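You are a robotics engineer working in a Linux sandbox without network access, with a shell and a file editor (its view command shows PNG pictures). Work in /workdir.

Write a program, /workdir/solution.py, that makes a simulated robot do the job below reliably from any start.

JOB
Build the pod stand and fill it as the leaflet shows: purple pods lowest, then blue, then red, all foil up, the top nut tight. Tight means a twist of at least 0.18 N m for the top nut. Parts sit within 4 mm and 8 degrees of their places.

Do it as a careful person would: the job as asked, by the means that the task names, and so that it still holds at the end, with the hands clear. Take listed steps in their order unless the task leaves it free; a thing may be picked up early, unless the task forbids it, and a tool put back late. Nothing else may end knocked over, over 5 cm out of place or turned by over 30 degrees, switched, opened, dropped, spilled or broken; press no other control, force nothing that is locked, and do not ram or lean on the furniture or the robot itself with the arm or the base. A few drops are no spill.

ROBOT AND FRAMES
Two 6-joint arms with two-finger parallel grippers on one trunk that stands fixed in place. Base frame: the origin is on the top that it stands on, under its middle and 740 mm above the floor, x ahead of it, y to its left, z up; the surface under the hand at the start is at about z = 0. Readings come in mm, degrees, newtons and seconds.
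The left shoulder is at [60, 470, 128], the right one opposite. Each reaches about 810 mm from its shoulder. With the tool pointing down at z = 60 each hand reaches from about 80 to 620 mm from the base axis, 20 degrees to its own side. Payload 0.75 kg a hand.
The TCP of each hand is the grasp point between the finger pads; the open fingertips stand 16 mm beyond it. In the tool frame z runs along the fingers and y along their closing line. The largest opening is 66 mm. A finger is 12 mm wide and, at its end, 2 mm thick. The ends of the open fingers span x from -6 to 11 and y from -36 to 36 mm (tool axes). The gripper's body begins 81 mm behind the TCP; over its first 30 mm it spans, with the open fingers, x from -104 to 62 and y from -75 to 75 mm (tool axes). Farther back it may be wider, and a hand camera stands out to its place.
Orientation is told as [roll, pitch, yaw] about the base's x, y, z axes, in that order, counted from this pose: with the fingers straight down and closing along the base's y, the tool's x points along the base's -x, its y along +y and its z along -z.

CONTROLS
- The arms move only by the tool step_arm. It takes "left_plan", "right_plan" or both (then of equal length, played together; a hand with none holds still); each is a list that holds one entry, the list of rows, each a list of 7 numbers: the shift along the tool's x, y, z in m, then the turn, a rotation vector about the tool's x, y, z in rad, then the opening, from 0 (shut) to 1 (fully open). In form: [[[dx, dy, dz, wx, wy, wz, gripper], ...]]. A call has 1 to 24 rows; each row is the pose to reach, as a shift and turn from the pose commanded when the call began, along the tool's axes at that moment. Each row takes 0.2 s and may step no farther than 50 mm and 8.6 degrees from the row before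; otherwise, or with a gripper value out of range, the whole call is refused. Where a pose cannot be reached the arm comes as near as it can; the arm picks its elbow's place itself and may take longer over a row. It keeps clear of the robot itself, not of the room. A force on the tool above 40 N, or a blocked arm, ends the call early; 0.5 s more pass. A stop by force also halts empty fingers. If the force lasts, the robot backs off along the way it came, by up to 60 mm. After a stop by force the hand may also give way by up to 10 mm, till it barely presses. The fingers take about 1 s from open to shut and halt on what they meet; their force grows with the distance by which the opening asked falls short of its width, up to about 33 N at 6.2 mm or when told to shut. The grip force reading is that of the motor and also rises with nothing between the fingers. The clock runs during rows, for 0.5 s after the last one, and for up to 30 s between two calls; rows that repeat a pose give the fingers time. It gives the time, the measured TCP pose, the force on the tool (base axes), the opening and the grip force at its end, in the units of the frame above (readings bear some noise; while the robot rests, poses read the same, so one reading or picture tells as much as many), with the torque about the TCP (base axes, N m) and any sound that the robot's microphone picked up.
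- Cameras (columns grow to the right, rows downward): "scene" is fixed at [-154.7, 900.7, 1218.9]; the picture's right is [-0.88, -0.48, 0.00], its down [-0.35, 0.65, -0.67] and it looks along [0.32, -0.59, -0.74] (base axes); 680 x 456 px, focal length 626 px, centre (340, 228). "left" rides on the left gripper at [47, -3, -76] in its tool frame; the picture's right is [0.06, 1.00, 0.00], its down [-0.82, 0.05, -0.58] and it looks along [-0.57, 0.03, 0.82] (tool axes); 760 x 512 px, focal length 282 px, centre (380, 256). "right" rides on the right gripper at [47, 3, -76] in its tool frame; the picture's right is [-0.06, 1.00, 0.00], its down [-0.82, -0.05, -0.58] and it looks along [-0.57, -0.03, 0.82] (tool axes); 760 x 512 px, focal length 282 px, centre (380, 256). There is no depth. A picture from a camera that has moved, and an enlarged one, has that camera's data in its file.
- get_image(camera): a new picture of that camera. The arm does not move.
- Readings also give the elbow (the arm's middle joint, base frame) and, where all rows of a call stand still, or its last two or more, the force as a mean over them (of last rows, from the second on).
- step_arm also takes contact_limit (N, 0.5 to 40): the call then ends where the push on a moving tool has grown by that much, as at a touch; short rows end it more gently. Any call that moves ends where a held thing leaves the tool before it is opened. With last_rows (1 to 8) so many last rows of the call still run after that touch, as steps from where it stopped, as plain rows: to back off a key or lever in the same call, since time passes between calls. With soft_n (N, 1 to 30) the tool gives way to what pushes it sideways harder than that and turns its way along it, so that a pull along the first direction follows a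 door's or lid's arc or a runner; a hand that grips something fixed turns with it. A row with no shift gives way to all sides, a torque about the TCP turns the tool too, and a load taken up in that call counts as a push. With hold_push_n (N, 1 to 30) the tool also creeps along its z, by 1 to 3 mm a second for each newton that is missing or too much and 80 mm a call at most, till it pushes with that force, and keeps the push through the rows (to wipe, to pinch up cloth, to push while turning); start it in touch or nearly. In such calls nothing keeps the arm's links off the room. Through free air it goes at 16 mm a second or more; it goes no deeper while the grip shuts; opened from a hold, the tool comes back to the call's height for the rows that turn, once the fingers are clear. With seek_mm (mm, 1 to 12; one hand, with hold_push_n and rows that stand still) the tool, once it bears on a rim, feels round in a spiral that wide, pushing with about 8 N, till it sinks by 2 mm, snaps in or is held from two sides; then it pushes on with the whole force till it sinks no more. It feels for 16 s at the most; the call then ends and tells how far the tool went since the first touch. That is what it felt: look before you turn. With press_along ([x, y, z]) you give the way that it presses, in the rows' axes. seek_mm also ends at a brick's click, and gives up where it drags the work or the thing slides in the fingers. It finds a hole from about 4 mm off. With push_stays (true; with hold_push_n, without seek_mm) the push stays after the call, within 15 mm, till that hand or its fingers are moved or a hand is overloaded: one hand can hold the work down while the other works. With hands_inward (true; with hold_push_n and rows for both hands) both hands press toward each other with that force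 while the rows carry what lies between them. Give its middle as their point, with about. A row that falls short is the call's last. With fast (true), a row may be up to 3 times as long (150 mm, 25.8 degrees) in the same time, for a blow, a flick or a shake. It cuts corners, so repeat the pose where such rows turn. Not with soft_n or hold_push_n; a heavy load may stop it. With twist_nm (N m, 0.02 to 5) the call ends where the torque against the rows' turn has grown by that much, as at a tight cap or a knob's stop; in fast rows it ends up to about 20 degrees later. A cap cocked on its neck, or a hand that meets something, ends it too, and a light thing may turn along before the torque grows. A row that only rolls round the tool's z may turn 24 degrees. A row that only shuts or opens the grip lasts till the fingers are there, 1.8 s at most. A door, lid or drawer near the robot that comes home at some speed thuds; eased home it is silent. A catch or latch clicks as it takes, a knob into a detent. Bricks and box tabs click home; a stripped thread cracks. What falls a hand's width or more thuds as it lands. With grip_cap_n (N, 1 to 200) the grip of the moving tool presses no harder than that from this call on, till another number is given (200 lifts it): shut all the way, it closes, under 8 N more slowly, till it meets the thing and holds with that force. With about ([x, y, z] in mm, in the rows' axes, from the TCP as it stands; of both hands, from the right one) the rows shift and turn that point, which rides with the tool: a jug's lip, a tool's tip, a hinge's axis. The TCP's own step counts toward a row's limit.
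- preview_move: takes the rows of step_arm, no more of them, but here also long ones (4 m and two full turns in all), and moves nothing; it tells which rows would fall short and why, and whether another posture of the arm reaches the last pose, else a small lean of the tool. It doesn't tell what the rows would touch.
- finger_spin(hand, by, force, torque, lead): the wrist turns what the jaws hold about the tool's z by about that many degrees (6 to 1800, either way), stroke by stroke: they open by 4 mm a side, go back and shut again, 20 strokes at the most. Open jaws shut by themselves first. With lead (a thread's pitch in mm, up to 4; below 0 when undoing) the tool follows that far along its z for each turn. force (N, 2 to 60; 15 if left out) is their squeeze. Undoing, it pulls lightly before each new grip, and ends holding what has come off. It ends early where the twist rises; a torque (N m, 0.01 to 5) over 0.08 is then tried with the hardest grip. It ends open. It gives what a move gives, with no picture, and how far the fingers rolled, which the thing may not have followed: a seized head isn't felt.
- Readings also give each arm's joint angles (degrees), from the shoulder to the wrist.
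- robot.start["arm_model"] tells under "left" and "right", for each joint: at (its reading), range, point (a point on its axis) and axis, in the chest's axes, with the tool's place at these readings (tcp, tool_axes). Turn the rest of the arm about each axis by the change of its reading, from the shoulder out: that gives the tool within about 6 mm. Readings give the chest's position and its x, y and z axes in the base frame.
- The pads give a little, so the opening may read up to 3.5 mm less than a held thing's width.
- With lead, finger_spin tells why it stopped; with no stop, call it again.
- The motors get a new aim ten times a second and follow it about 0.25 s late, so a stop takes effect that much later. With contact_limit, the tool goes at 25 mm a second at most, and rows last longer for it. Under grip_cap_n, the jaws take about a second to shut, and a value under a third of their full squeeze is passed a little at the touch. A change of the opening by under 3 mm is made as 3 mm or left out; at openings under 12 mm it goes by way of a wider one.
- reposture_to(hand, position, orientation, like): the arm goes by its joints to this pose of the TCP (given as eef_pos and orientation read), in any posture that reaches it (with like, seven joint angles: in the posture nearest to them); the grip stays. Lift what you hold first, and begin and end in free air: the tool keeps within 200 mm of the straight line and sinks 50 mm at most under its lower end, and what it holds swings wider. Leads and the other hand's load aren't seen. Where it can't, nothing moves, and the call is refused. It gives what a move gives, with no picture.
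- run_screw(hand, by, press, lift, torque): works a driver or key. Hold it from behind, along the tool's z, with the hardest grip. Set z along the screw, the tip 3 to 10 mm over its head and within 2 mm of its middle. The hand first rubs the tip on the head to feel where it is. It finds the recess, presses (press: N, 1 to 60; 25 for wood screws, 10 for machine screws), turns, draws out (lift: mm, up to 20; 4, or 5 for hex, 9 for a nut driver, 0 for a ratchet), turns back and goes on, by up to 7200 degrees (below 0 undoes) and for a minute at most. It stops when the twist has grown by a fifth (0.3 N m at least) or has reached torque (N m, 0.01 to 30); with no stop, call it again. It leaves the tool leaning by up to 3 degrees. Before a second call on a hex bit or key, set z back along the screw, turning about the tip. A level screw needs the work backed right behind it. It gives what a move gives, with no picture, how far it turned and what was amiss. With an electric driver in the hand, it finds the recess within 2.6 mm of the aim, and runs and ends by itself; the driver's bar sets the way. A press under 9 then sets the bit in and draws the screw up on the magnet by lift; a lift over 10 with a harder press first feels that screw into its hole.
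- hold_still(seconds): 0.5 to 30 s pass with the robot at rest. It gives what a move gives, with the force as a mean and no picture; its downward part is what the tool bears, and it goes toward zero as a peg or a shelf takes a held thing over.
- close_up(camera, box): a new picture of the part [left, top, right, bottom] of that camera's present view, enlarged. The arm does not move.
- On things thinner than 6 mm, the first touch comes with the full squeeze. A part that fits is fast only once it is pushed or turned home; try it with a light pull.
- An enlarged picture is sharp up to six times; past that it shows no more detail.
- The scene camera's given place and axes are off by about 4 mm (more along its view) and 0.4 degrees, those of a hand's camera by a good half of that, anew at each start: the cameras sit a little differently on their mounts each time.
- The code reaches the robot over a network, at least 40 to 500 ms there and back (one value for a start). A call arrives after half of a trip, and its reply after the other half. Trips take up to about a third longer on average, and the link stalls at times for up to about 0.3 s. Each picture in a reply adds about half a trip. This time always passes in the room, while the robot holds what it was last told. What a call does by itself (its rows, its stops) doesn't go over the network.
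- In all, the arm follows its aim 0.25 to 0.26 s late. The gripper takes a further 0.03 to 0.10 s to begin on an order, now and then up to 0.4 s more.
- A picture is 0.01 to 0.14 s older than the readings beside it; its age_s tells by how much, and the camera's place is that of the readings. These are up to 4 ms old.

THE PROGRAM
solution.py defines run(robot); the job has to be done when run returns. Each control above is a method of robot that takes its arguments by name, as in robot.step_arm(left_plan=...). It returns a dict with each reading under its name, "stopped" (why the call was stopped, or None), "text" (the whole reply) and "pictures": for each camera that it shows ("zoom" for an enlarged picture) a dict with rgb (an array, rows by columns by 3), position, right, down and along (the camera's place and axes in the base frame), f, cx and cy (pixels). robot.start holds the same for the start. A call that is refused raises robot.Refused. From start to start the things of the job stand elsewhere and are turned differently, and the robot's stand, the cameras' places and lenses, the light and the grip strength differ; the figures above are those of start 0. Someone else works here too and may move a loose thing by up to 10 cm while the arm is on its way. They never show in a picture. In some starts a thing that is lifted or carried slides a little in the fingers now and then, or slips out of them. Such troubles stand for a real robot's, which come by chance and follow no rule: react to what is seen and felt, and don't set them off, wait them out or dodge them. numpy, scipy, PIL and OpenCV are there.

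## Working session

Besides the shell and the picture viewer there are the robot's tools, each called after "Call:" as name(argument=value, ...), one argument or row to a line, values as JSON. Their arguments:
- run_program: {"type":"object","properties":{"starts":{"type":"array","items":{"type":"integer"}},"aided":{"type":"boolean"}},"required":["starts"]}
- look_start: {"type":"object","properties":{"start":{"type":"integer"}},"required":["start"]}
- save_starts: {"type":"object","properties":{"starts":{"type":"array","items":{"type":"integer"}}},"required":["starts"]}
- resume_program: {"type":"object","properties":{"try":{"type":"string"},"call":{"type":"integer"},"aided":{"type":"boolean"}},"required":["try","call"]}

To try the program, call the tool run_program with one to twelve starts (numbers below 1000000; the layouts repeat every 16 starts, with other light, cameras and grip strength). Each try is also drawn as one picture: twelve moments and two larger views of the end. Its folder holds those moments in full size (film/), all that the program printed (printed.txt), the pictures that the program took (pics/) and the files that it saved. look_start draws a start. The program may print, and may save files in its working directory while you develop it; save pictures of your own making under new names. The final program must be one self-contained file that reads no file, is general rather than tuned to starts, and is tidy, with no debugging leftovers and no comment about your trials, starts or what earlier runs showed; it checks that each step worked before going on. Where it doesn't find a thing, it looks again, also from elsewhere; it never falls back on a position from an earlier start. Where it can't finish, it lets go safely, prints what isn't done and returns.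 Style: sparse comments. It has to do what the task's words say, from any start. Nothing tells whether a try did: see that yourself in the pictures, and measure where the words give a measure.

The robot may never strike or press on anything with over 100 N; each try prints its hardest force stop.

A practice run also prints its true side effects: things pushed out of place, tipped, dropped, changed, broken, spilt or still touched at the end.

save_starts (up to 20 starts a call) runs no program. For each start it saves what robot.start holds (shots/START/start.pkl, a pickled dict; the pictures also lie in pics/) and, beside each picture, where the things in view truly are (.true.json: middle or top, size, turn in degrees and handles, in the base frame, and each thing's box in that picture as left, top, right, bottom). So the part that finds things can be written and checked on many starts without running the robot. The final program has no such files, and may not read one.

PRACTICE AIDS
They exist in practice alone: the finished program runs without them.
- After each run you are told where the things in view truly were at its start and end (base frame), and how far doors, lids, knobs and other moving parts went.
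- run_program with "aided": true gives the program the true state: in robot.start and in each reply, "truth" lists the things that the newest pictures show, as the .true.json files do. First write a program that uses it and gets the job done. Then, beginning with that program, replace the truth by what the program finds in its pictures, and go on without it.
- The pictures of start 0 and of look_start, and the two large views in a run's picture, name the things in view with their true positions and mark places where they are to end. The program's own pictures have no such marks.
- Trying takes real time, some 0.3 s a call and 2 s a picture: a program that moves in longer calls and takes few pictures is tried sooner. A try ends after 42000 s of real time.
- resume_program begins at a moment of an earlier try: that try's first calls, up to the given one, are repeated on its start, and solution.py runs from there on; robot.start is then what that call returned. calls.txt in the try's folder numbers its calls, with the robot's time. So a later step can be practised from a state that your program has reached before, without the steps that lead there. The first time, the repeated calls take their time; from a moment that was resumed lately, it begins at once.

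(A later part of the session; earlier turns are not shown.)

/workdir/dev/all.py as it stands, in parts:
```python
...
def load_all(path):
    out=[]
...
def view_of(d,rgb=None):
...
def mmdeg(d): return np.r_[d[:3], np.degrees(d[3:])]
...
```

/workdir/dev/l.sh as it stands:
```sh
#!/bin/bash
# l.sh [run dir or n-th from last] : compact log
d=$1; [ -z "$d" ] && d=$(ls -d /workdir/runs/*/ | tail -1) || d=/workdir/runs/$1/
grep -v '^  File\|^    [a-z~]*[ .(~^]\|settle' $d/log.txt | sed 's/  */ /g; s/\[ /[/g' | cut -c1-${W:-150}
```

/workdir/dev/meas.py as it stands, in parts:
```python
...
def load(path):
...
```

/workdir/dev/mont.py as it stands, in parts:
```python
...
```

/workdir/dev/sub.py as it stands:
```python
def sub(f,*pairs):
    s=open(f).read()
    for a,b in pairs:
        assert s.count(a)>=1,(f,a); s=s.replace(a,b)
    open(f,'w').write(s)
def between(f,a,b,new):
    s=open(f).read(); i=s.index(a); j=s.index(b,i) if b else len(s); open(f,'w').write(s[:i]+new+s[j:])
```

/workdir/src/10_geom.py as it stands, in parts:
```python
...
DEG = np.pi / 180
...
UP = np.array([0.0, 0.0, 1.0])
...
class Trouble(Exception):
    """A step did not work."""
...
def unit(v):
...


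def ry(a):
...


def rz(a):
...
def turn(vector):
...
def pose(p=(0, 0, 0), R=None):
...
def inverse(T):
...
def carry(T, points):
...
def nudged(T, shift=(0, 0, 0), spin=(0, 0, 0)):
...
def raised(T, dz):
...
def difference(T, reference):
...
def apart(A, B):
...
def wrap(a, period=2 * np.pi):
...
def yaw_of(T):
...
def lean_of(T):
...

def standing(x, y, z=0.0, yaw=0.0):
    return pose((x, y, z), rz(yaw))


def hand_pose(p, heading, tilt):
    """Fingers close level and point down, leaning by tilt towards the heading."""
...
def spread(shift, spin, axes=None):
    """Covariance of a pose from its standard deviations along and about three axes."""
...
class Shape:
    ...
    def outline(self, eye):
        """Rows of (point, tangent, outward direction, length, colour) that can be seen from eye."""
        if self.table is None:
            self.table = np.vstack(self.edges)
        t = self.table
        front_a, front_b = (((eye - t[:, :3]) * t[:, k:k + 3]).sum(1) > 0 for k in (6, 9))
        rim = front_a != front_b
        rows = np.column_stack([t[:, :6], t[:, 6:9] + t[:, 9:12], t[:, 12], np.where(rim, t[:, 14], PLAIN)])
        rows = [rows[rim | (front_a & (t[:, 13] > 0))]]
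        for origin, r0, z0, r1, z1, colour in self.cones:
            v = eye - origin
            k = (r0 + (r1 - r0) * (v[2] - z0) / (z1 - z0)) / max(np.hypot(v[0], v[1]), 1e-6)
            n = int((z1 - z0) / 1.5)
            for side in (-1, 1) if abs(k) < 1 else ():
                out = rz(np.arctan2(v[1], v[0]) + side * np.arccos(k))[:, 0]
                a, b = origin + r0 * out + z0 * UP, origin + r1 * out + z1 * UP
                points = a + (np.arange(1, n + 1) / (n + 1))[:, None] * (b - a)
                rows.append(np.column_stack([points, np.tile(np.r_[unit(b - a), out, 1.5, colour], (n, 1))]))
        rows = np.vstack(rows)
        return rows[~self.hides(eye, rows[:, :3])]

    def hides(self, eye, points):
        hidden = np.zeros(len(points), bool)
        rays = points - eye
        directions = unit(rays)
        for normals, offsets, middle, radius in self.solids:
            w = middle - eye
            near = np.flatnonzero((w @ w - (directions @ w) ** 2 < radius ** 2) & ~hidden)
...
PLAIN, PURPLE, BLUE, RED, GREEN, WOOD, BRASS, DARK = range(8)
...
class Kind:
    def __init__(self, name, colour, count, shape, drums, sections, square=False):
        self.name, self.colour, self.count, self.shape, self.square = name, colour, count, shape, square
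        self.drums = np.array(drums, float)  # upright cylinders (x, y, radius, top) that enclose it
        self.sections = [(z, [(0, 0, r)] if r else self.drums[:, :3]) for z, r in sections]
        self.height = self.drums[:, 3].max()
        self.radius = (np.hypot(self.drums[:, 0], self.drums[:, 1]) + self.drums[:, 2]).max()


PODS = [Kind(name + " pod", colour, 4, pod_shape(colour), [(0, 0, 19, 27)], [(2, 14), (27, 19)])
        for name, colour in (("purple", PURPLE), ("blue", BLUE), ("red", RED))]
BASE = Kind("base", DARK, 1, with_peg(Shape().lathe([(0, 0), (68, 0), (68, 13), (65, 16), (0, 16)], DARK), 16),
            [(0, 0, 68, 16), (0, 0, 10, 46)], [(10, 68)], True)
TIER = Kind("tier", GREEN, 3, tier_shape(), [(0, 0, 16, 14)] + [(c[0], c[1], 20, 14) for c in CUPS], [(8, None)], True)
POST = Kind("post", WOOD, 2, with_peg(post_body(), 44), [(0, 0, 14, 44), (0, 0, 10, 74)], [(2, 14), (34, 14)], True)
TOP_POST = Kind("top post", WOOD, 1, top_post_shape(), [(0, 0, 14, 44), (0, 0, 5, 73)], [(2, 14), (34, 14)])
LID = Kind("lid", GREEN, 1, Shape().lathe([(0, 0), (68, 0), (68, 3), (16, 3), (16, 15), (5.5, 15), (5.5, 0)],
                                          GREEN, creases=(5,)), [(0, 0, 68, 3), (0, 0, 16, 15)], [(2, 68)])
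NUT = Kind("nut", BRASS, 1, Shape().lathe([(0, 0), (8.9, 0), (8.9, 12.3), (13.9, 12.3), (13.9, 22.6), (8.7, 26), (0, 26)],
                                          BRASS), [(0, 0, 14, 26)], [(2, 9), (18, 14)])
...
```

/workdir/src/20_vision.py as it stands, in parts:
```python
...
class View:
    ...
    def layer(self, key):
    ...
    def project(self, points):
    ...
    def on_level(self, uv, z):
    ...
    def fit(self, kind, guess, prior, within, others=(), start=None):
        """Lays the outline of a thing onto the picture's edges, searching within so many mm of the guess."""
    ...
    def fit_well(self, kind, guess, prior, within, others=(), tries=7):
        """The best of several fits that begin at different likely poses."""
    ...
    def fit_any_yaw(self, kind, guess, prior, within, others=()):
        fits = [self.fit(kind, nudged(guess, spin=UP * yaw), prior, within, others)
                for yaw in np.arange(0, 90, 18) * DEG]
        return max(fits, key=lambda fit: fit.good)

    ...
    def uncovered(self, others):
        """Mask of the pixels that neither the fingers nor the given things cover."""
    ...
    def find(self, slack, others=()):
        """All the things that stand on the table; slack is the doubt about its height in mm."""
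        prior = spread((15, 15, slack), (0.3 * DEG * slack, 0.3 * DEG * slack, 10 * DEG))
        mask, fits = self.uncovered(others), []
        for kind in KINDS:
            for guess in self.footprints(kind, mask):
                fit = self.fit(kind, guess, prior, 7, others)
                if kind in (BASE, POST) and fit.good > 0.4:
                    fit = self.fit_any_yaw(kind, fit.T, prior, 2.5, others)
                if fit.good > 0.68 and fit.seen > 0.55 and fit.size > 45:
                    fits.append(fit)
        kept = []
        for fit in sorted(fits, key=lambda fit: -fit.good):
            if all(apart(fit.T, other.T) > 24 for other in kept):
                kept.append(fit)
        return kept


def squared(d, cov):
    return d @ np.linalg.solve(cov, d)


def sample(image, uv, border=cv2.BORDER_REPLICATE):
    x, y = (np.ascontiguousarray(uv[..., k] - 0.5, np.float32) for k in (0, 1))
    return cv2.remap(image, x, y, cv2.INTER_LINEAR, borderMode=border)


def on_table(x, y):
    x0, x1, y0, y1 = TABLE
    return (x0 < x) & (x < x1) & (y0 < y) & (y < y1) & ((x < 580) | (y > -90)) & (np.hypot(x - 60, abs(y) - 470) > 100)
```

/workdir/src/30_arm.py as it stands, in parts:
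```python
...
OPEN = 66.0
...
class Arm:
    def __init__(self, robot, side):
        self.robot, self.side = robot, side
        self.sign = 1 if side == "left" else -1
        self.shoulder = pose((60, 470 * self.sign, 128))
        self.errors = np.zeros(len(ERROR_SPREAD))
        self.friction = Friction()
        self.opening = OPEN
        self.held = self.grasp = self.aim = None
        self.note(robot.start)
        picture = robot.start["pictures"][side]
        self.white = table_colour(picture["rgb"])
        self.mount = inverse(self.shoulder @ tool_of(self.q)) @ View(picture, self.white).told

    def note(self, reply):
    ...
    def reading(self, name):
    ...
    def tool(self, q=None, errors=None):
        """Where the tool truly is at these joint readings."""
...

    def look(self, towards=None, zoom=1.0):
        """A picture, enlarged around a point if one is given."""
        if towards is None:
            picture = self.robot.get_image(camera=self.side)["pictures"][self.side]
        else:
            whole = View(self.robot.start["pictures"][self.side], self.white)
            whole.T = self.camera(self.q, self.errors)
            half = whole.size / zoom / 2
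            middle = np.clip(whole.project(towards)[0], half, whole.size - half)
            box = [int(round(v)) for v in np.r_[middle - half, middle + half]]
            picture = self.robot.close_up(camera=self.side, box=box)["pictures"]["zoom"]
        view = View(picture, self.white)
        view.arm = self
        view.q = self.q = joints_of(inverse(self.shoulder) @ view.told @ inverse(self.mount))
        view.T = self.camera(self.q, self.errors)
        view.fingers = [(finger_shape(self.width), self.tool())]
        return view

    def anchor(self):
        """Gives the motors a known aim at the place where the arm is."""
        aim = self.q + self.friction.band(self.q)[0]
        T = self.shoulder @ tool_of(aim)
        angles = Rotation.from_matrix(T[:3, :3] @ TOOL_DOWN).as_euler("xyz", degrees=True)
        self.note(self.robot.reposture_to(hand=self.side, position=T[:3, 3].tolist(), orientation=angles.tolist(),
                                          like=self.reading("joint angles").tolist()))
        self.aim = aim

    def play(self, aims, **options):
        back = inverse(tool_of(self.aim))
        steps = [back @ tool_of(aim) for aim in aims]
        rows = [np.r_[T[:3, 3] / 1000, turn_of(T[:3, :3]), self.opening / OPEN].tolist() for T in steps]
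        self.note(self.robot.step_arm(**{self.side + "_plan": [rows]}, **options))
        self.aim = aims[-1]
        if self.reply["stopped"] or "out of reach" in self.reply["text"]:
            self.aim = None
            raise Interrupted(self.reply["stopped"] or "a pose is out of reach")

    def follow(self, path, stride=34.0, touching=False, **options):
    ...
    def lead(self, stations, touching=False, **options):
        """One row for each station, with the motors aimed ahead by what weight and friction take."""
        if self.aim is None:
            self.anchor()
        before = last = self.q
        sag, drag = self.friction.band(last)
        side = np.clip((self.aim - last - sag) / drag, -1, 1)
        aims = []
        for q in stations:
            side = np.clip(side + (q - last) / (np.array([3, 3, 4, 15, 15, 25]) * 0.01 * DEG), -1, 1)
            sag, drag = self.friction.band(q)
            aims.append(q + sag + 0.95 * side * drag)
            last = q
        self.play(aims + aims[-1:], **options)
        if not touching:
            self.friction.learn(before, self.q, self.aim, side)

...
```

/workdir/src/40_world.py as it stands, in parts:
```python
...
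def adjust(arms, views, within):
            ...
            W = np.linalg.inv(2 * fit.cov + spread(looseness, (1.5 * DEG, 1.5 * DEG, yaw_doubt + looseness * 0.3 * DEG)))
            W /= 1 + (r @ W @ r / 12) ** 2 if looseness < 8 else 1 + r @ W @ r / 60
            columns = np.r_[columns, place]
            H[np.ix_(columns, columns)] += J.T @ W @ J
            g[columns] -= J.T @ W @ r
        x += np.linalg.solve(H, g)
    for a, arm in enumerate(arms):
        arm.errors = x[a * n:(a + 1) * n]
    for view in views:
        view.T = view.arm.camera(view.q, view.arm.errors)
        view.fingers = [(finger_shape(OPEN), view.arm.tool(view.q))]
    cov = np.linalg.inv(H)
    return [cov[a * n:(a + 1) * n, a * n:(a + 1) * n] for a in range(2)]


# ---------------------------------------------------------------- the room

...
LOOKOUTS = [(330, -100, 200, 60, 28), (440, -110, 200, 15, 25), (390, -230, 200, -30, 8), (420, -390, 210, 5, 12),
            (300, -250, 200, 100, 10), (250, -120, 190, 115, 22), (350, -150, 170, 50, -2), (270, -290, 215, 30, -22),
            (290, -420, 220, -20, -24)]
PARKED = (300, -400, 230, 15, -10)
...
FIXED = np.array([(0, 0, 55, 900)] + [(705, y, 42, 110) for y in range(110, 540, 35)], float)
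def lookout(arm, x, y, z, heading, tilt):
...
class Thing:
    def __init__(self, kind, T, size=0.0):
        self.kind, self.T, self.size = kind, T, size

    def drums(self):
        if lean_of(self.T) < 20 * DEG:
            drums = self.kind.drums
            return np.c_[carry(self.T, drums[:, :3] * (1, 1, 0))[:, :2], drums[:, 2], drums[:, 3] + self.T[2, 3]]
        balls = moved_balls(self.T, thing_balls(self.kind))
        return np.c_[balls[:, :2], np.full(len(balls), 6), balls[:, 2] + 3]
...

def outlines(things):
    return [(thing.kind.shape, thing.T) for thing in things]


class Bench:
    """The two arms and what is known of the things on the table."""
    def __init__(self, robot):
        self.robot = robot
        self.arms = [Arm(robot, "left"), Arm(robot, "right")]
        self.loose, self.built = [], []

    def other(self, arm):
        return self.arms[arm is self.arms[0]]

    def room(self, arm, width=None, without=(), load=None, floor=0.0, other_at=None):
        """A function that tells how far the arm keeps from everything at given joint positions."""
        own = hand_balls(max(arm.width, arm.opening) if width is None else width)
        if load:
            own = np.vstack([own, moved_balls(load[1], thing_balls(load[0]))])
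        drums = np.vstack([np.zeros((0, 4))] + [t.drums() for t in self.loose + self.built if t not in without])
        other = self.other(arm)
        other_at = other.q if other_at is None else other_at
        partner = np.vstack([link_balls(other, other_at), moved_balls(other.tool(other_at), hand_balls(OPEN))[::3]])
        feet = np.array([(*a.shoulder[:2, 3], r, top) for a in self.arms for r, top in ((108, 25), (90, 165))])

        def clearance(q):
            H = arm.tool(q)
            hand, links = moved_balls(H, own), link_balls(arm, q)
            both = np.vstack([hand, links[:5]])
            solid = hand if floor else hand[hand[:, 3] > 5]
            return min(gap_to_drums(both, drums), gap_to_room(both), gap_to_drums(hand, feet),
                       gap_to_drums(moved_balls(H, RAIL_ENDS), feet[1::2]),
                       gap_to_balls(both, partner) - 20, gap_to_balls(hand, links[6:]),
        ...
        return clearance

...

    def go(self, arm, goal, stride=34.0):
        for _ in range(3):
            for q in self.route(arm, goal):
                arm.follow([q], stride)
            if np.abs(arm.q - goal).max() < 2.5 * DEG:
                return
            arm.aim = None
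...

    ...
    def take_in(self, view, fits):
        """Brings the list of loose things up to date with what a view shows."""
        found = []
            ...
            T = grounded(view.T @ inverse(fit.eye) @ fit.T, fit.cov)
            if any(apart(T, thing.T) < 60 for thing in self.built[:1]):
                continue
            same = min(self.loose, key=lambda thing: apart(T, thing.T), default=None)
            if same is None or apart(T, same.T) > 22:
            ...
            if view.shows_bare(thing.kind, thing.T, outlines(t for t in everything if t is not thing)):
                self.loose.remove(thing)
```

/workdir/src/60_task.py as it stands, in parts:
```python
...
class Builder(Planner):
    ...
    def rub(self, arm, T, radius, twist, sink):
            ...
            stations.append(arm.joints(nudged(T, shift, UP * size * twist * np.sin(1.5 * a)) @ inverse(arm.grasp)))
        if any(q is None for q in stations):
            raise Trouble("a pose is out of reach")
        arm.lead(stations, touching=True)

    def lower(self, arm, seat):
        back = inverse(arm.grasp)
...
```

```bash
cd /workdir && W=230 dev/l.sh | grep -v 'set_fingers w\|fit#' | tail -42
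```

```text
stroke 1 h 9.5 turned -105 None w 26.6 gf 33.3 F [-1.8 -10.4 0. ] M [-8. 3. 18.] [0.6 -0.4 2.1 0.5 0.2 -0.5]
stroke 2 h 11.2 turned -105 None w 26.6 gf 33.0 F [-1.5 -10.1 -0.1] M [1. -3. 15.] [0.8 -0.9 4.2 0.6 -0.2 -0.2]
stroke 3 h 7.9 turned -105 None w 26.6 gf 32.8 F [-2.1 -11.4 0.5] M [5. -1. 16.] [0. -0.5 1.3 0.4 -0. -0.5]
 nut z 7.27
stroke 4 h 7.3 turned -106 None w 26.6 gf 33.3 F [-1.4 -9.9 0.2] M [0. 2. 13.] [0.2 -0.4 1. 0.4 0.2 -0.6]
stroke 5 h 7.0 turned -106 None w 26.6 gf 32.9 F [-2.8 -10.5 -0.4] M [-3. -1. 15.] [-0.1 -0.3 1.1 0.3 0.1 -0.5]
stroke 6 h 7.3 turned -105 None w 26.6 gf 33.5 F [-2.7 -10. -0.1] M [-5. -1. 12.] [0.4 -0.6 1.8 0.5 -0. -0.4]
 nut z 6.29
stroke 7 h 6.6 turned -105 None w 26.6 gf 32.9 F [-1.8 -10. 0.9] M [-5. -1. 17.] [0.1 -0.4 1.3 0.5 0.1 -0.4]
stroke 8 h 6.5 turned -105 None w 26.6 gf 32.8 F [-2. -9.9 0.1] M [-3. -4. 14.] [0.4 0. 1.6 0.4 -0. -0.3]
stroke 9 h 6.1 turned -106 None w 26.6 gf 33.0 F [-1.6 -8.2 0.2] M [-4. -5. 15.] [0.4 -0.4 1.6 0.4 0.1 -0.5]
 nut z 5.01
stroke 10 h 6.1 turned -105 None w 26.6 gf 32.7 F [-2.4 -9.1 -0.1] M [3. -4. 17.] [0.6 -0.2 2.1 0.7 0.2 -0.3]
stroke 11 h 5.6 turned -105 None w 26.6 gf 33.0 F [-2.5 -10.4 0.7] M [0. -2. 17.] [0. 0.3 2. 0.4 0.1 -0.4]
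stroke 12 h 5.2 turned -105 None w 26.6 gf 33.3 F [-1.8 -10.4 0.1] M [0. -2. 16.] [0. -0.2 2. 0.4 -0.2 -0.3]
 nut z 4.11
stroke 13 h 3.9 turned -105 None w 26.6 gf 33.3 F [-2.3 -10. 0.7] M [2. 0. 12.] [0.2 -0.4 0.8 0.4 0. -0.5]
stroke 14 h 8.2 turned -106 None w 26.6 gf 32.8 F [-2.2 -9.9 -0.6] M [-10. -15. 13.] [1.5 -1.4 5.5 0.4 -0.3 -0.6]
stroke 15 h 4.6 turned -105 None w 26.9 gf 33.0 F [-2. -9.3 0.5] M [11. -4. 12.] [-0.2 0.3 2.3 0.5 -0.1 -0.2]
 nut z 3.14
stroke 16 h 3.1 turned -105 None w 26.6 gf 32.8 F [-2.7 -10.8 -0.3] M [9. -3. 14.] [0. -0.7 0.9 0.4 0.2 -0.4]
stroke 17 h 2.9 turned -105 None w 26.6 gf 32.9 F [-2.6 -9.3 -0.8] M [2. 0. 15.] [-0.4 -0.1 1.1 0.6 0.1 -0.3]
stroke 18 h 2.2 turned -105 None w 26.6 gf 33.1 F [-2.2 -9.8 -0.9] M [5. 2. 13.] [-0.3 -0. 0.8 0.4 0. -0.3]
 nut z 1.95
stroke 19 h 1.3 turned -106 None w 26.6 gf 32.9 F [-1.5 -10.1 0.7] M [-1. -6. 13.] [0.4 -0.5 0.4 0.2 0.3 -0.7]
 !#568 step_arm stopped in row 13 (right hand): the torque grew by the amount asked; the commanded pose is now the measured one ['stopped in row 13 (right hand): the torque grew by the amount asked; the commanded pose is now the m
stroke 20 h 1.4 turned -62 stopped in row 13 (right hand): the torque grew by the amount asked; the commanded pose is now the measured one w 26.6 gf 32.7 F [2.3 5.1 3.2] M [-30. 8. 2.] [2.2 -1.5 0.9 -0. -0.1 43.2]
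 !#575 step_arm stopped in row 3 (right hand): the torque grew by the amount asked; the commanded pose is now the measured one ['stopped in row 3 (right hand): the torque grew by the amount asked; the commanded pose is now the mea
stroke 21 h 2.2 turned -10 stopped in row 3 (right hand): the torque grew by the amount asked; the commanded pose is now the measured one w 26.6 gf 33.1 F [-4.8 -5.7 -0.5] M [8. -15. 4.] [3.2 -4.5 2. -0.2 -0.4 95.3]
snap 575
more 2.5 turned -11.5 w 26.6 gf 32.9 F [7.1 6.9 3.9] M [-17. 20. 39.]
more 5.0 turned -14.0 w 26.6 gf 33.0 F [6.4 6.8 3.7] M [-13. 15. 38.]
more 7.5 turned -16.6 w 26.6 gf 33.1 F [6. 6.5 4.3] M [-15. 20. 42.]
more 10.0 turned -19.3 w 26.6 gf 33.0 F [5.6 6. 3.6] M [-8. 18. 45.]
more 12.5 turned -21.6 w 26.6 gf 33.4 F [5. 6.2 3.8] M [-11. 19. 55.]
more 15.0 turned -24.3 w 26.6 gf 33.1 F [5.4 6.5 3.9] M [-12. 22. 55.]
more 17.5 turned -27.0 w 26.6 gf 33.3 F [5.4 5.9 3.3] M [-9. 13. 32.]
more 20.0 turned -29.6 w 26.6 gf 32.8 F [5.8 7.9 3.4] M [-8. 11. 43.]
more 22.5 turned -32.0 w 26.6 gf 32.7 F [4.7 6.7 4. ] M [-11. 22. 46.]
more 25.0 turned -34.5 w 26.6 gf 33.3 F [5.3 6.9 4.5] M [-9. 14. 47.]
more 27.5 turned -37.0 w 26.6 gf 33.2 F [4.9 6.6 3.4] M [-7. 23. 58.]
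more 30.0 turned -39.9 w 26.6 gf 33.0 F [4. 6.5 3. ] M [-3. 14. 57.]
```

```bash
cd /workdir
rm -f /tmp/o.png; python - <<'EOF'
import cv2,numpy as np
a=[cv2.resize(cv2.imread(f'/workdir/runs/020_start0/ov_{p}.jpg')[0:230,250:510],None,fx=1.8,fy=1.8,interpolation=cv2.INTER_CUBIC) for p in (230,248,268,240,278,300)]
cv2.imwrite('/tmp/o.png',np.vstack([np.hstack(a[:3]),np.hstack(a[3:])]))
EOF
```

```text
(no output)
```

View /tmp/o.png

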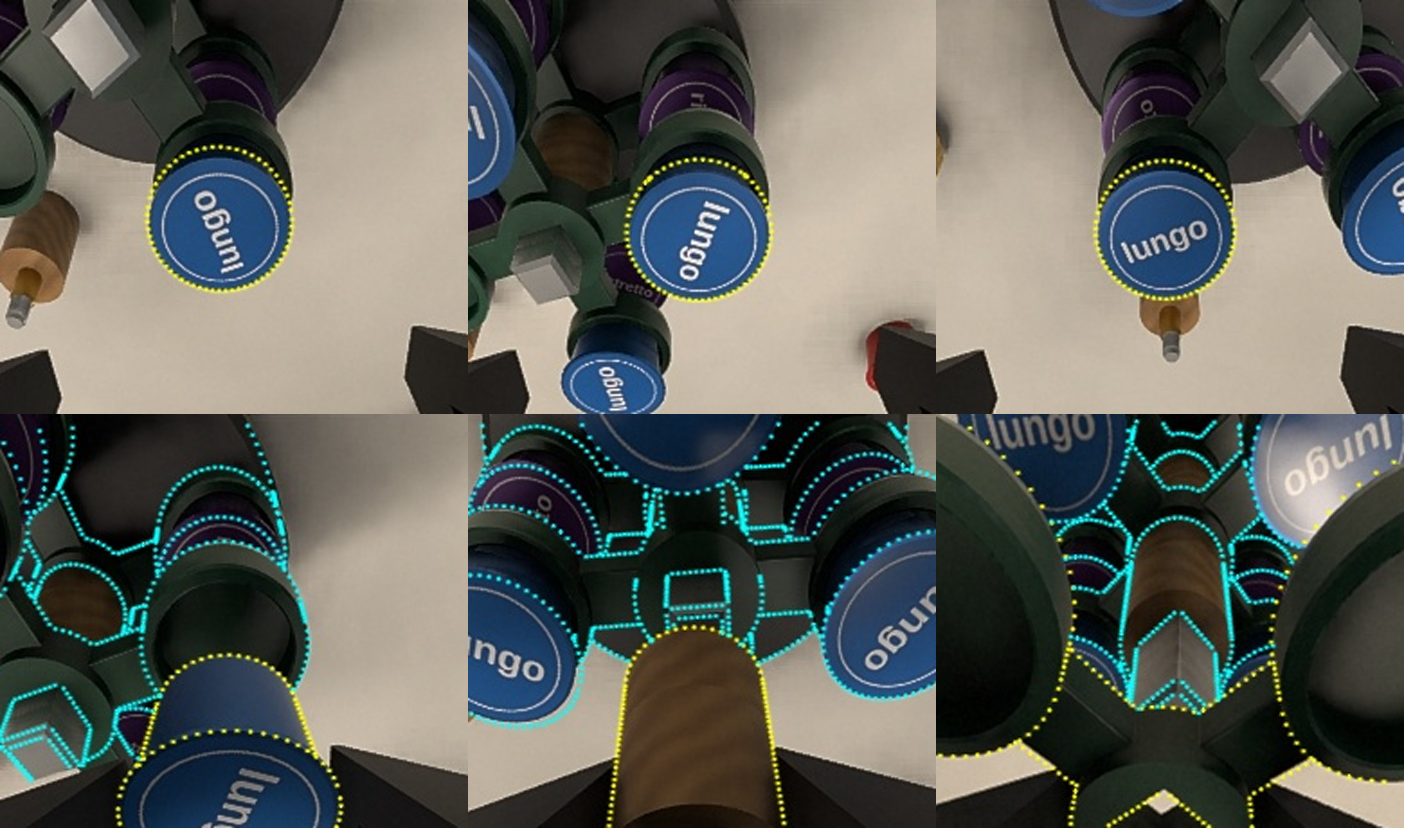

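```bash
cd /workdir && cat > dev/c1.py <<'EOF'
exec(open('/workdir/dev/all.py').read())
V=[view_of(d) for r in sys.argv[1:] for d in load_all(f'runs/{r}/views.pkl')]; t0=time.time()
for v,nxt in zip(V,V[1:]):
    if v.d['caller']!='confirm' or len(nxt.built)<=len(v.built): continue
    t=nxt.built[len(v.built)]
    f=v.fit_well(t.kind,t.T,spread((1.5,1.5,4),np.array([3,3,3 if t.kind.square else .01])*DEG),4,outlines(v.built))
    print(v.d['n'],t.kind.name[:6],round(f.good,2),round(f.seen,2),np.round(mmdeg(difference(f.T,t.T)),1))
print(time.time()-t0)
EOF
python - <<'EOF'
import sys; sys.path.insert(0,'dev')
from sub import *
sub('src/10_geom.py',('''        rows = np.vstack(rows)
        return rows[~self.hides(eye, rows[:, :3])]

    def hides''','''        rows = np.vstack(rows)
        rays = unit(rows[:, :3] - eye)
        aside = unit(np.cross(rays, rows[:, 3:6]))
        beyond = rows[:, :3] + aside * np.sign((aside * rows[:, 6:9]).sum(1))[:, None] * 2 + 100 * rays
        hidden, backed = self.hides(eye, np.vstack([rows[:, :3], beyond])).reshape(2, -1)
        rows[backed, 10] = PLAIN
        return rows[~hidden]

    def hides'''))
EOF
python dev/c1.py 018_start0 020_start0
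```

```text
61 tier 0.67 0.91 [ 0.  -0.   0.9 -0.   0.1 -0. ]
81 purple 0.93 0.72 [ 0.1 -0.1 -0.6  1.   0.8  0. ]
99 purple 0.99 0.72 [-0.  -0.   0.3  0.5  1.1 -0. ]
119 purple 0.99 0.71 [ 0.   0.  -0.2 -0.8  0.4 -0. ]
140 purple 0.94 0.71 [ 0.1  0.3 -0.2 -1.1 -0.4 -0. ]
171 post 0.89 1.0 [-0.   0.   0.8 -0.3 -0.1  0.1]
192 tier 0.7 0.95 [-0.   0.   1.6  0.  -0.  -0. ]
212 blue p 0.98 0.75 [-0.  -0.   1.  -1.4  0.8 -0. ]
230 blue p 0.95 0.73 [-0.1 -0.5  0.2 -0.9  0.7  0. ]
248 blue p 1.0 0.73 [ 0.1  0.2  1.9 -1.3 -0.3 -0. ]
268 blue p 0.97 0.73 [ 0.1 -0.1  1.  -0.5  0.8  0. ]
288 post 0.95 1.0 [-0.  -0.   0.4  0.2 -0.1  0. ]
308 tier 0.73 0.87 [-0.  -0.   0.3 -0.1  0.1  0. ]
329 red po 0.98 0.71 [ 0.   0.   0.9 -1.   0.8 -0. ]
351 red po 0.99 0.72 [ 0.1  0.1  0.6 -1.1 -0.1 -0. ]
379 red po 0.89 0.72 [ 0.1 -0.2  0.6 -0.  -0.   0. ]
397 red po 0.98 0.7 [ 0.  -0.1 -0.4  0.4  0.9 -0. ]
422 top po 0.84 0.85 [-0.   0.  -1.1 -0.2 -0.  -0. ]
443 lid 0.8 0.81 [-0.  -0.  -0.5  0.1  0.1 -0. ]
3.319284677505493
```

```bash
cd /workdir && python --version && mkdir -p bak && cp -r src bak/src_ctx2 && python - <<'EOF'
import sys; sys.path.insert(0,'dev')
from sub import *
# ---- geometry
sub('src/10_geom.py',('''def standing(''','''def lie_of(T):
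    """The direction in which a thing's axis leans."""
    return np.arctan2(T[1, 2], T[0, 2])


def turned(T, yaw):
    return nudged(T, spin=yaw * UP)


def standing('''),
('''        self.radius = (np.hypot(self.drums[:, 0], self.drums[:, 1]) + self.drums[:, 2]).max()
''','''        self.radius = (np.hypot(self.drums[:, 0], self.drums[:, 1]) + self.drums[:, 2]).max()
        self.core = self.drums[0, 3] / 2 * UP
        self.fair = 0.45 if len(drums) > 2 else 0.6  # the least share of its outline that a true fit bears out

    def resting(self, R, point):
        """The pose with this turn in which the thing's core is above a point and its lowest part level with it."""
        lowest = (np.vstack(self.shape.corners) @ R[2]).min()
        return pose(np.r_[(point - R @ self.core)[:2], point[2] - lowest], R)
'''))
# ---- vision
sub('src/20_vision.py',('nudged(guess, spin=UP * yaw)','turned(guess, yaw)'),
('''        return kept


def squared''','''        return kept

    def patches(self, colour, others):
        """Middles and areas of the patches of a colour that the given things do not account for."""
        paint = self.layer(colour) * cv2.erode(self.uncovered(others), np.ones((5, 5)))
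        for step, size in ((cv2.MORPH_OPEN, 3), (cv2.MORPH_CLOSE, 7)):
            paint = cv2.morphologyEx(paint, step, np.ones((size, size)))
        _, _, stats, middles = cv2.connectedComponentsWithStats(paint.astype(np.uint8))
        return sorted(zip(middles[1:], stats[1:, cv2.CC_STAT_AREA]), key=lambda patch: -patch[1])[:8]

    def find_fallen(self, kind, known, stand):
        """The best fit of a thing in any posture, on the table or on the stand, or None."""
        flat = kind.radius > 30
        area = (kind.drums[:, 2] ** 2).sum() * np.pi if flat else 2 * kind.drums[0, 2] * kind.drums[0, 3]
        levels = [0.0] + sorted({round(thing.T[2, 3] + thing.kind.drums[0, 3]) for thing in stand})
        fits = []
        for middle, pixels in self.patches(kind.colour, outlines(t for t in known if t.kind.colour == kind.colour)):
            for z in levels:
                point = self.on_level(middle, z + (7 if flat else 15))
                depth = self.project(point)[1]
                if not (40 < depth < 430 and 0.25 < pixels * (depth / self.f) ** 2 / area < 3.5):
                    continue
                if not (np.hypot(*(point - stand[0].T[:3, 3])[:2]) < 80 if z else on_table(*point[:2])):
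                    continue
                leans = ((0, 20) if z else (0, 180)) if flat else (0, 35, 85, 180) if z else (0, 85, 180)
                prior = spread((10, 10, 8 if z else 2), np.array([12, 12, 20] if z else [7, 7, 20]) * DEG)
                for lean in leans:
                    for lie in range(0, 360, 30) if lean % 180 else range(0, 90, 18) if kind.square else [0]:
                        guess = kind.resting(rz(lie * DEG) @ ry(lean * DEG), np.r_[point[:2], z])
                        fits.append(self.fit(kind, guess, prior, 8, outlines(known)))
        fits = [fit for fit in fits if fit.good > kind.fair + 0.08 and fit.seen > 0.4 and fit.size > 90]
        return max(fits, key=lambda fit: fit.good + 0.1 * fit.seen, default=None)


def outlines(things):
    return [(thing.kind.shape, thing.T) for thing in things]


def squared'''))
# ---- arm
sub('src/30_arm.py',('self.held = self.grasp = self.aim = None','self.held = self.grip = self.grasp = self.aim = None'),
('''        self.note(self.robot.reposture_to(hand=self.side, position=T[:3, 3].tolist(), orientation=angles.tolist(),
                                          like=self.reading("joint angles").tolist()))
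        self.aim = aim
''','''        try:
            self.note(self.robot.reposture_to(hand=self.side, position=T[:3, 3].tolist(), orientation=angles.tolist(),
                                              like=self.reading("joint angles").tolist()))
        except self.robot.Refused:
            aim = self.q
        self.aim = aim
'''),
('''        self.note(self.robot.step_arm(**{self.side + "_plan": [rows]}, **options))
''','''        try:
            self.note(self.robot.step_arm(**{self.side + "_plan": [rows]}, **options))
        except self.robot.Refused as refusal:
            self.aim = None
            raise Trouble(f"a move was refused: {refusal}")
'''),
('''    def look(self''','''    def load(self):
        """Where the held thing is."""
        return self.tool() @ self.grasp

    def look(self'''),
('''        if self.aim is None:
            self.anchor()
        before = last''','''        if any(q is None for q in stations):
            raise Trouble("a pose is out of reach")
        if self.aim is None:
            self.anchor()
        before = last'''))
# ---- world
sub('src/40_world.py',('''def outlines(things):
    return [(thing.kind.shape, thing.T) for thing in things]


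''',''),
('''        self.kind, self.T, self.size = kind, T, size

''','''        self.kind, self.T, self.size = kind, T, size
        self.misses = []  # the grips on it that have failed

    def stands(self):
        return lean_of(self.T) < 6 * DEG and self.T[2, 3] < 6

'''),
('''        self.loose, self.built = [], []
''','''        self.loose, self.built = [], []
        self.last_seen = {}
'''),
('''    def room(self, arm, width=None, without=(), load=None, floor=0.0, other_at=None):''','''    def room(self, arm, width=None, without=(), load=None, floor=0.0, alone=False):'''),
('''        other_at = other.q if other_at is None else other_at
''','''        other_at = lookout(other, *PARKED) if alone else other.q
'''),
('''    def go(self, arm, goal, stride=34.0):
''','''    def go(self, arm, goal, stride=34.0):
        if goal is None:
            raise Trouble("a pose is out of reach")
'''),
('''        for view in views:
            self.take_in(view, view.fits)
        return views
''','''        for view in views:
            self.take_in(view, view.fits)

    def forget(self, thing):
        self.last_seen[thing.kind] = carry(thing.T, thing.kind.core)
        if thing in self.loose:
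            self.loose.remove(thing)
'''),
('''            if any(apart(T, thing.T) < 60 for thing in self.built[:1]):
                continue
''','''            if self.built and (fit.kind is BASE or apart(T, self.built[0].T) < 60):
                if fit.kind is BASE and len(self.built) == 1 and apart(T, self.built[0].T) > 6:
                    self.built[0].T = T
                continue
'''),
('''                self.loose.remove(thing)''','''                self.loose.remove(thing)'''))
s=open('src/40_world.py').read(); s=s[:s.rindex('self.loose.remove(thing)')]+'self.forget(thing)\n'; open('src/40_world.py','w').write(s)
EOF
cat > src/50_plan.py <<'EOF'


# ---------------------------------------------------------------- choosing grips

class Grip:
    """The point at this height on a thing's axis is held this far beyond the TCP."""

    def __init__(self, height, beyond, width, spare, force):
        self.height, self.beyond, self.width, self.force = height, beyond, width, force
        self.taking, self.leaving = width + spare, width + 9

    def hand(self, T, heading, tilt):
        return hand_pose(carry(T, self.height * UP), heading, tilt) @ pose((-2, 0, -self.beyond))

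    def holds(self, width):
        return -5 < width - self.width < 2.8


GRIPS = {TIER: Grip(8, 13, 32, 11, 200), POST: Grip(33, 4, 28, 16, 200), TOP_POST: Grip(33, 4, 28, 16, 200),
         LID: Grip(10.5, 13, 32, 16, 200), NUT: Grip(17.5, 9, 28, 16, 200),
         **{pod: Grip(26.4, 9, 38, 15, 8) for pod in PODS}}
FALLEN_GRIPS = {POST: Grip(30, 9, 28, 18, 200), TOP_POST: Grip(30, 9, 28, 18, 200), NUT: Grip(16, 11, 28, 18, 200),
                **{pod: Grip(16, 11, 35.5, 20, 8) for pod in PODS}}
FINGERTIPS = np.array([(x, y, 16) for x in (-4, 8) for y in (-20, 20)], float)
HEADINGS = np.arange(24) * 15 * DEG
TILTS = np.array([26, 19, 33, 11, 40, 2, 47, -10, -20]) * DEG
LIFT = 55


class Seat:
    """Where a thing is to go, and how far it sinks from the first touch until it is there."""

    def __init__(self, T, depth=0.0):
        self.T, self.depth, self.height = T, depth, T[2, 3]
        self.hover = max(depth + 17, 38)


class Option:
    """A way to take a thing; seats are the places on the table where it can then be left."""

    def __init__(self, cost, thing, arm, grip, heading, tilt, seats=()):
        self.thing, self.arm, self.grip, self.heading, self.tilt, self.seats = thing, arm, grip, heading, tilt, seats
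        self.cost = cost + 4 * sum(miss.arm is arm and abs(miss.tilt - tilt) < 10 * DEG
                                   and abs(wrap(miss.heading - heading)) < 35 * DEG for miss in thing.misses)


def cheapest(options):
    return min((option for option in options if np.isfinite(option.cost)), key=lambda option: option.cost, default=None)


def drawn_back(H):
    return raised(H, 28) @ pose((0, 0, -42))


def strain(q):
    """Grows as the arm nears full stretch, a straight wrist or a joint's end."""
    q = q / DEG
    excess = [38 - q[2], 40 - q[4], (q[4] - 105) / 2, (abs(q[3]) - 40) / 3, (abs(q[5]) - 60) / 6, (q[2] - 140) / 2]
    return (np.maximum(excess, 0) ** 2).sum() / 100 + abs(q[5]) / 150


class Planner(Bench):
    def rater(self, arm, thing, width, lift):
        """A function that rates a tool pose for taking or leaving the thing; inf where it cannot be done."""
        clearance = self.room(arm, width, without=[thing], alone=True)

        def rate(H):
            joints = []
            for T in (raised(H, lift), H, drawn_back(H), raised(H, 15)):
                joints.append(arm.joints(T))
                if joints[-1] is None or carry(T, FINGERTIPS)[:, 2].min() < 0:
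                    return np.inf
            gap = min(clearance(q) for q in joints)
            return max(map(strain, joints)) + max(0, 10 - gap) ** 2 / 16 if gap > 1.5 else np.inf
        return rate

    def direct_options(self, thing, seats):
        """The ways to take an upright thing that also serve to seat it."""
        kind, grip = thing.kind, GRIPS[thing.kind]
        usable = [k for k in range(24) if kind is not TIER or k % 6 == 3]

        def costs(rate, T, tilt):
            table = np.full(24, np.inf)
            table[usable] = [rate(grip.hand(T, yaw_of(T) + HEADINGS[k], tilt)) for k in usable]
            return table

        for arm in self.arms if lean_of(thing.T) < 10 * DEG else ():
            take, leave = self.rater(arm, thing, grip.taking, LIFT), self.rater(arm, thing, grip.leaving, seats[0].hover)
            for tilt in TILTS:
                taking = costs(take, thing.T, tilt)
                if np.isinf(taking).all():
                    continue
                leaving = np.min([costs(leave, seat.T, tilt) for seat in seats], 0)
                keyed = np.tile(leaving.reshape(4, 6).min(0), 4)
                leaving = keyed if kind.square else keyed.max() if kind is TOP_POST else leaving.min()
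                total = taking + leaving + ((tilt - 24 * DEG) / (12 * DEG)) ** 2
                yield from (Option(total[k], thing, arm, grip, yaw_of(thing.T) + HEADINGS[k], tilt) for k in usable)

    def free_spots(self, arm, thing):
        """A few roomy places on the table, well within the arm's reach and away from the stand."""
        x, y = (a.ravel() for a in np.mgrid[150:541:15, -420:421:15])
        drums = np.vstack([t.drums() for t in self.loose + self.built if t is not thing] + [FIXED])
        gap = (np.hypot(x[:, None] - drums[:, 0], y[:, None] - drums[:, 1]) - drums[:, 2]).min(1) - thing.kind.radius
        stand, reach = (np.hypot(x - T[0, 3], y - T[1, 3]) for T in (self.built[0].T, arm.shoulder))
        away = np.hypot(x - thing.T[0, 3], y - thing.T[1, 3])
        cost = np.abs(reach - 480) + 0.2 * away + 4 * np.maximum(70 - gap, 0) + 3 * np.maximum(230 - stand, 0)
        cost[(gap < 22) | (stand < 165) | (np.hypot(x, y) < 190) | ((x + thing.kind.radius > 510) & (y < 0))] = np.inf
        spots = []
        while len(spots) < 3 and np.isfinite(cost).any():
            i = cost.argmin()
            spots.append(np.array([x[i], y[i], 0.0]))
            cost[np.hypot(x - x[i], y - y[i]) < 90] = np.inf
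        return spots

    def shifting_options(self, thing):
        """The ways to take a thing and leave it at a free place, turned towards upright if it is not."""
        kind, lean, lie = thing.kind, lean_of(thing.T), lie_of(thing.T)
        grip = GRIPS[kind] if lean < 40 * DEG else FALLEN_GRIPS.get(kind)
        if lean < 10 * DEG or kind.radius > 30:
            turns = [(yaw_of(thing.T) + h, 0.0) for h in (HEADINGS[3::6] if kind is TIER else HEADINGS)]
        elif lean > 150 * DEG:
            turns = [(h, side * 85 * DEG) for h in HEADINGS for side in (-1, 1)]
        else:
            pitch = min(lean, 95 * DEG)
            turns = [(lie + np.pi * (side < 0), side * (pitch - short)) for side in (-1, 1) for short in (0, 11 * DEG)]
        for arm in self.arms if grip else ():
            take, leave = self.rater(arm, thing, grip.taking, LIFT), self.rater(arm, thing, grip.leaving, 38)
            spots, rated = self.free_spots(arm, thing), {}
            for tilt in np.arange(-42, 57, 7) * DEG if spots else ():
                for heading, pitch in turns:
                    H = grip.hand(thing.T, heading, tilt)
                    cost = take(H) + ((tilt + pitch / 2 - 12 * DEG) / (25 * DEG)) ** 2
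                    if np.isinf(cost) or not -45 * DEG < tilt + pitch < 60 * DEG:
                        continue
                    R = turn(-pitch * H[:3, 1]) @ thing.T[:3, :3] if pitch else rz(yaw_of(thing.T))
                    seats = [Seat(kind.resting(R, spot)) for spot in spots]
                    if (tilt, pitch) not in rated:
                        rated[tilt, pitch] = min(leave(turned(seat.T, yaw) @ inverse(thing.T) @ H)
                                                 for seat in seats for yaw in HEADINGS[::2])
                    yield Option(cost + rated[tilt, pitch] + 4 * (1 - abs(np.cos(2 * lean_of(pose(R=R))))) ** 0.5,
                                 thing, arm, grip, heading, tilt, seats)

    def seating(self, arm, seats):
        """The seat and its turn that suit the thing as it is held."""
        thing = arm.held
        rate = self.rater(arm, thing, arm.grip.leaving, seats[0].hover)
        keyed = seats[0].depth and (thing.kind.square or thing.kind is TOP_POST)
        cost, i, yaw = min((rate(turned(seat.T, yaw) @ inverse(arm.grasp)), i, yaw)
                           for i, seat in enumerate(seats) for yaw in (HEADINGS[::6] if keyed else HEADINGS))
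        if np.isinf(cost):
            raise Trouble(f"the {thing.kind.name} cannot be seated as it is held")
        return Seat(turned(seats[i].T, yaw), seats[i].depth)

    def sweep(self, nut):
        """The arm, its tilt and the first and last heading of the longest easy stroke on the nut."""
        rows = []
        for arm in self.arms:
            rate = self.rater(arm, nut, GRIPS[NUT].taking, 12)
            for tilt in TILTS[TILTS > 15 * DEG]:
                costs = np.tile([rate(GRIPS[NUT].hand(nut.T, heading, tilt)) for heading in HEADINGS], 2)
                rows += [Option(costs[k:k + n + 1].max() - n, nut, arm, GRIPS[NUT], (k + n) * 15 * DEG, tilt, n * 15 * DEG)
                         for k in range(24) for n in range(3, 8)]
        return cheapest(rows)

    def viewpoints(self, point):
        """Arms and joint positions that show a point from different sides, the easiest first."""
        rows, chosen = [], []
        for arm in (arm for arm in self.arms if not arm.held):
            clearance = self.room(arm, OPEN, floor=60, alone=True)
            for heading in HEADINGS:
                for tilt in np.array([-20, 0, 20, 40]) * DEG:
                    q = arm.joints(hand_pose(point, heading, tilt) @ pose((-5, 0, -125)))
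                    if q is not None and clearance(q) > 20:
                        rows.append((strain(q) + ((tilt - 12 * DEG) / (30 * DEG)) ** 2, heading, arm, q))
        for cost, heading, arm, q in sorted(rows, key=lambda row: row[0]):
            if cost < 12 and all(abs(wrap(heading - other)) > 55 * DEG for other, _, _ in chosen):
                chosen.append((heading, arm, q))
        return [(arm, q) for _, arm, q in chosen[:4]]

    def lookouts(self, point):
        """Arms and joint positions that show the whole table between them, those near a point first."""
        rows = []
        for arm in (arm for arm in self.arms if not arm.held):
            clearance = self.room(arm, OPEN, alone=True)
            for x, y, z, heading, tilt in LOOKOUTS:
                options = (lookout(arm, x, y, z + dz, heading, tilt) for dz in (0, 50, 100))
                q = next((q for q in options if q is not None and clearance(q) > 20), None)
                if q is not None:
                    rows.append((arm.sign * point[1] < 0, np.hypot(x - point[0], -arm.sign * y - point[1]), arm, q))
        return [row[2:] for row in sorted(rows, key=lambda row: row[:2])]
EOF
```

```text
Python 3.13.15
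```

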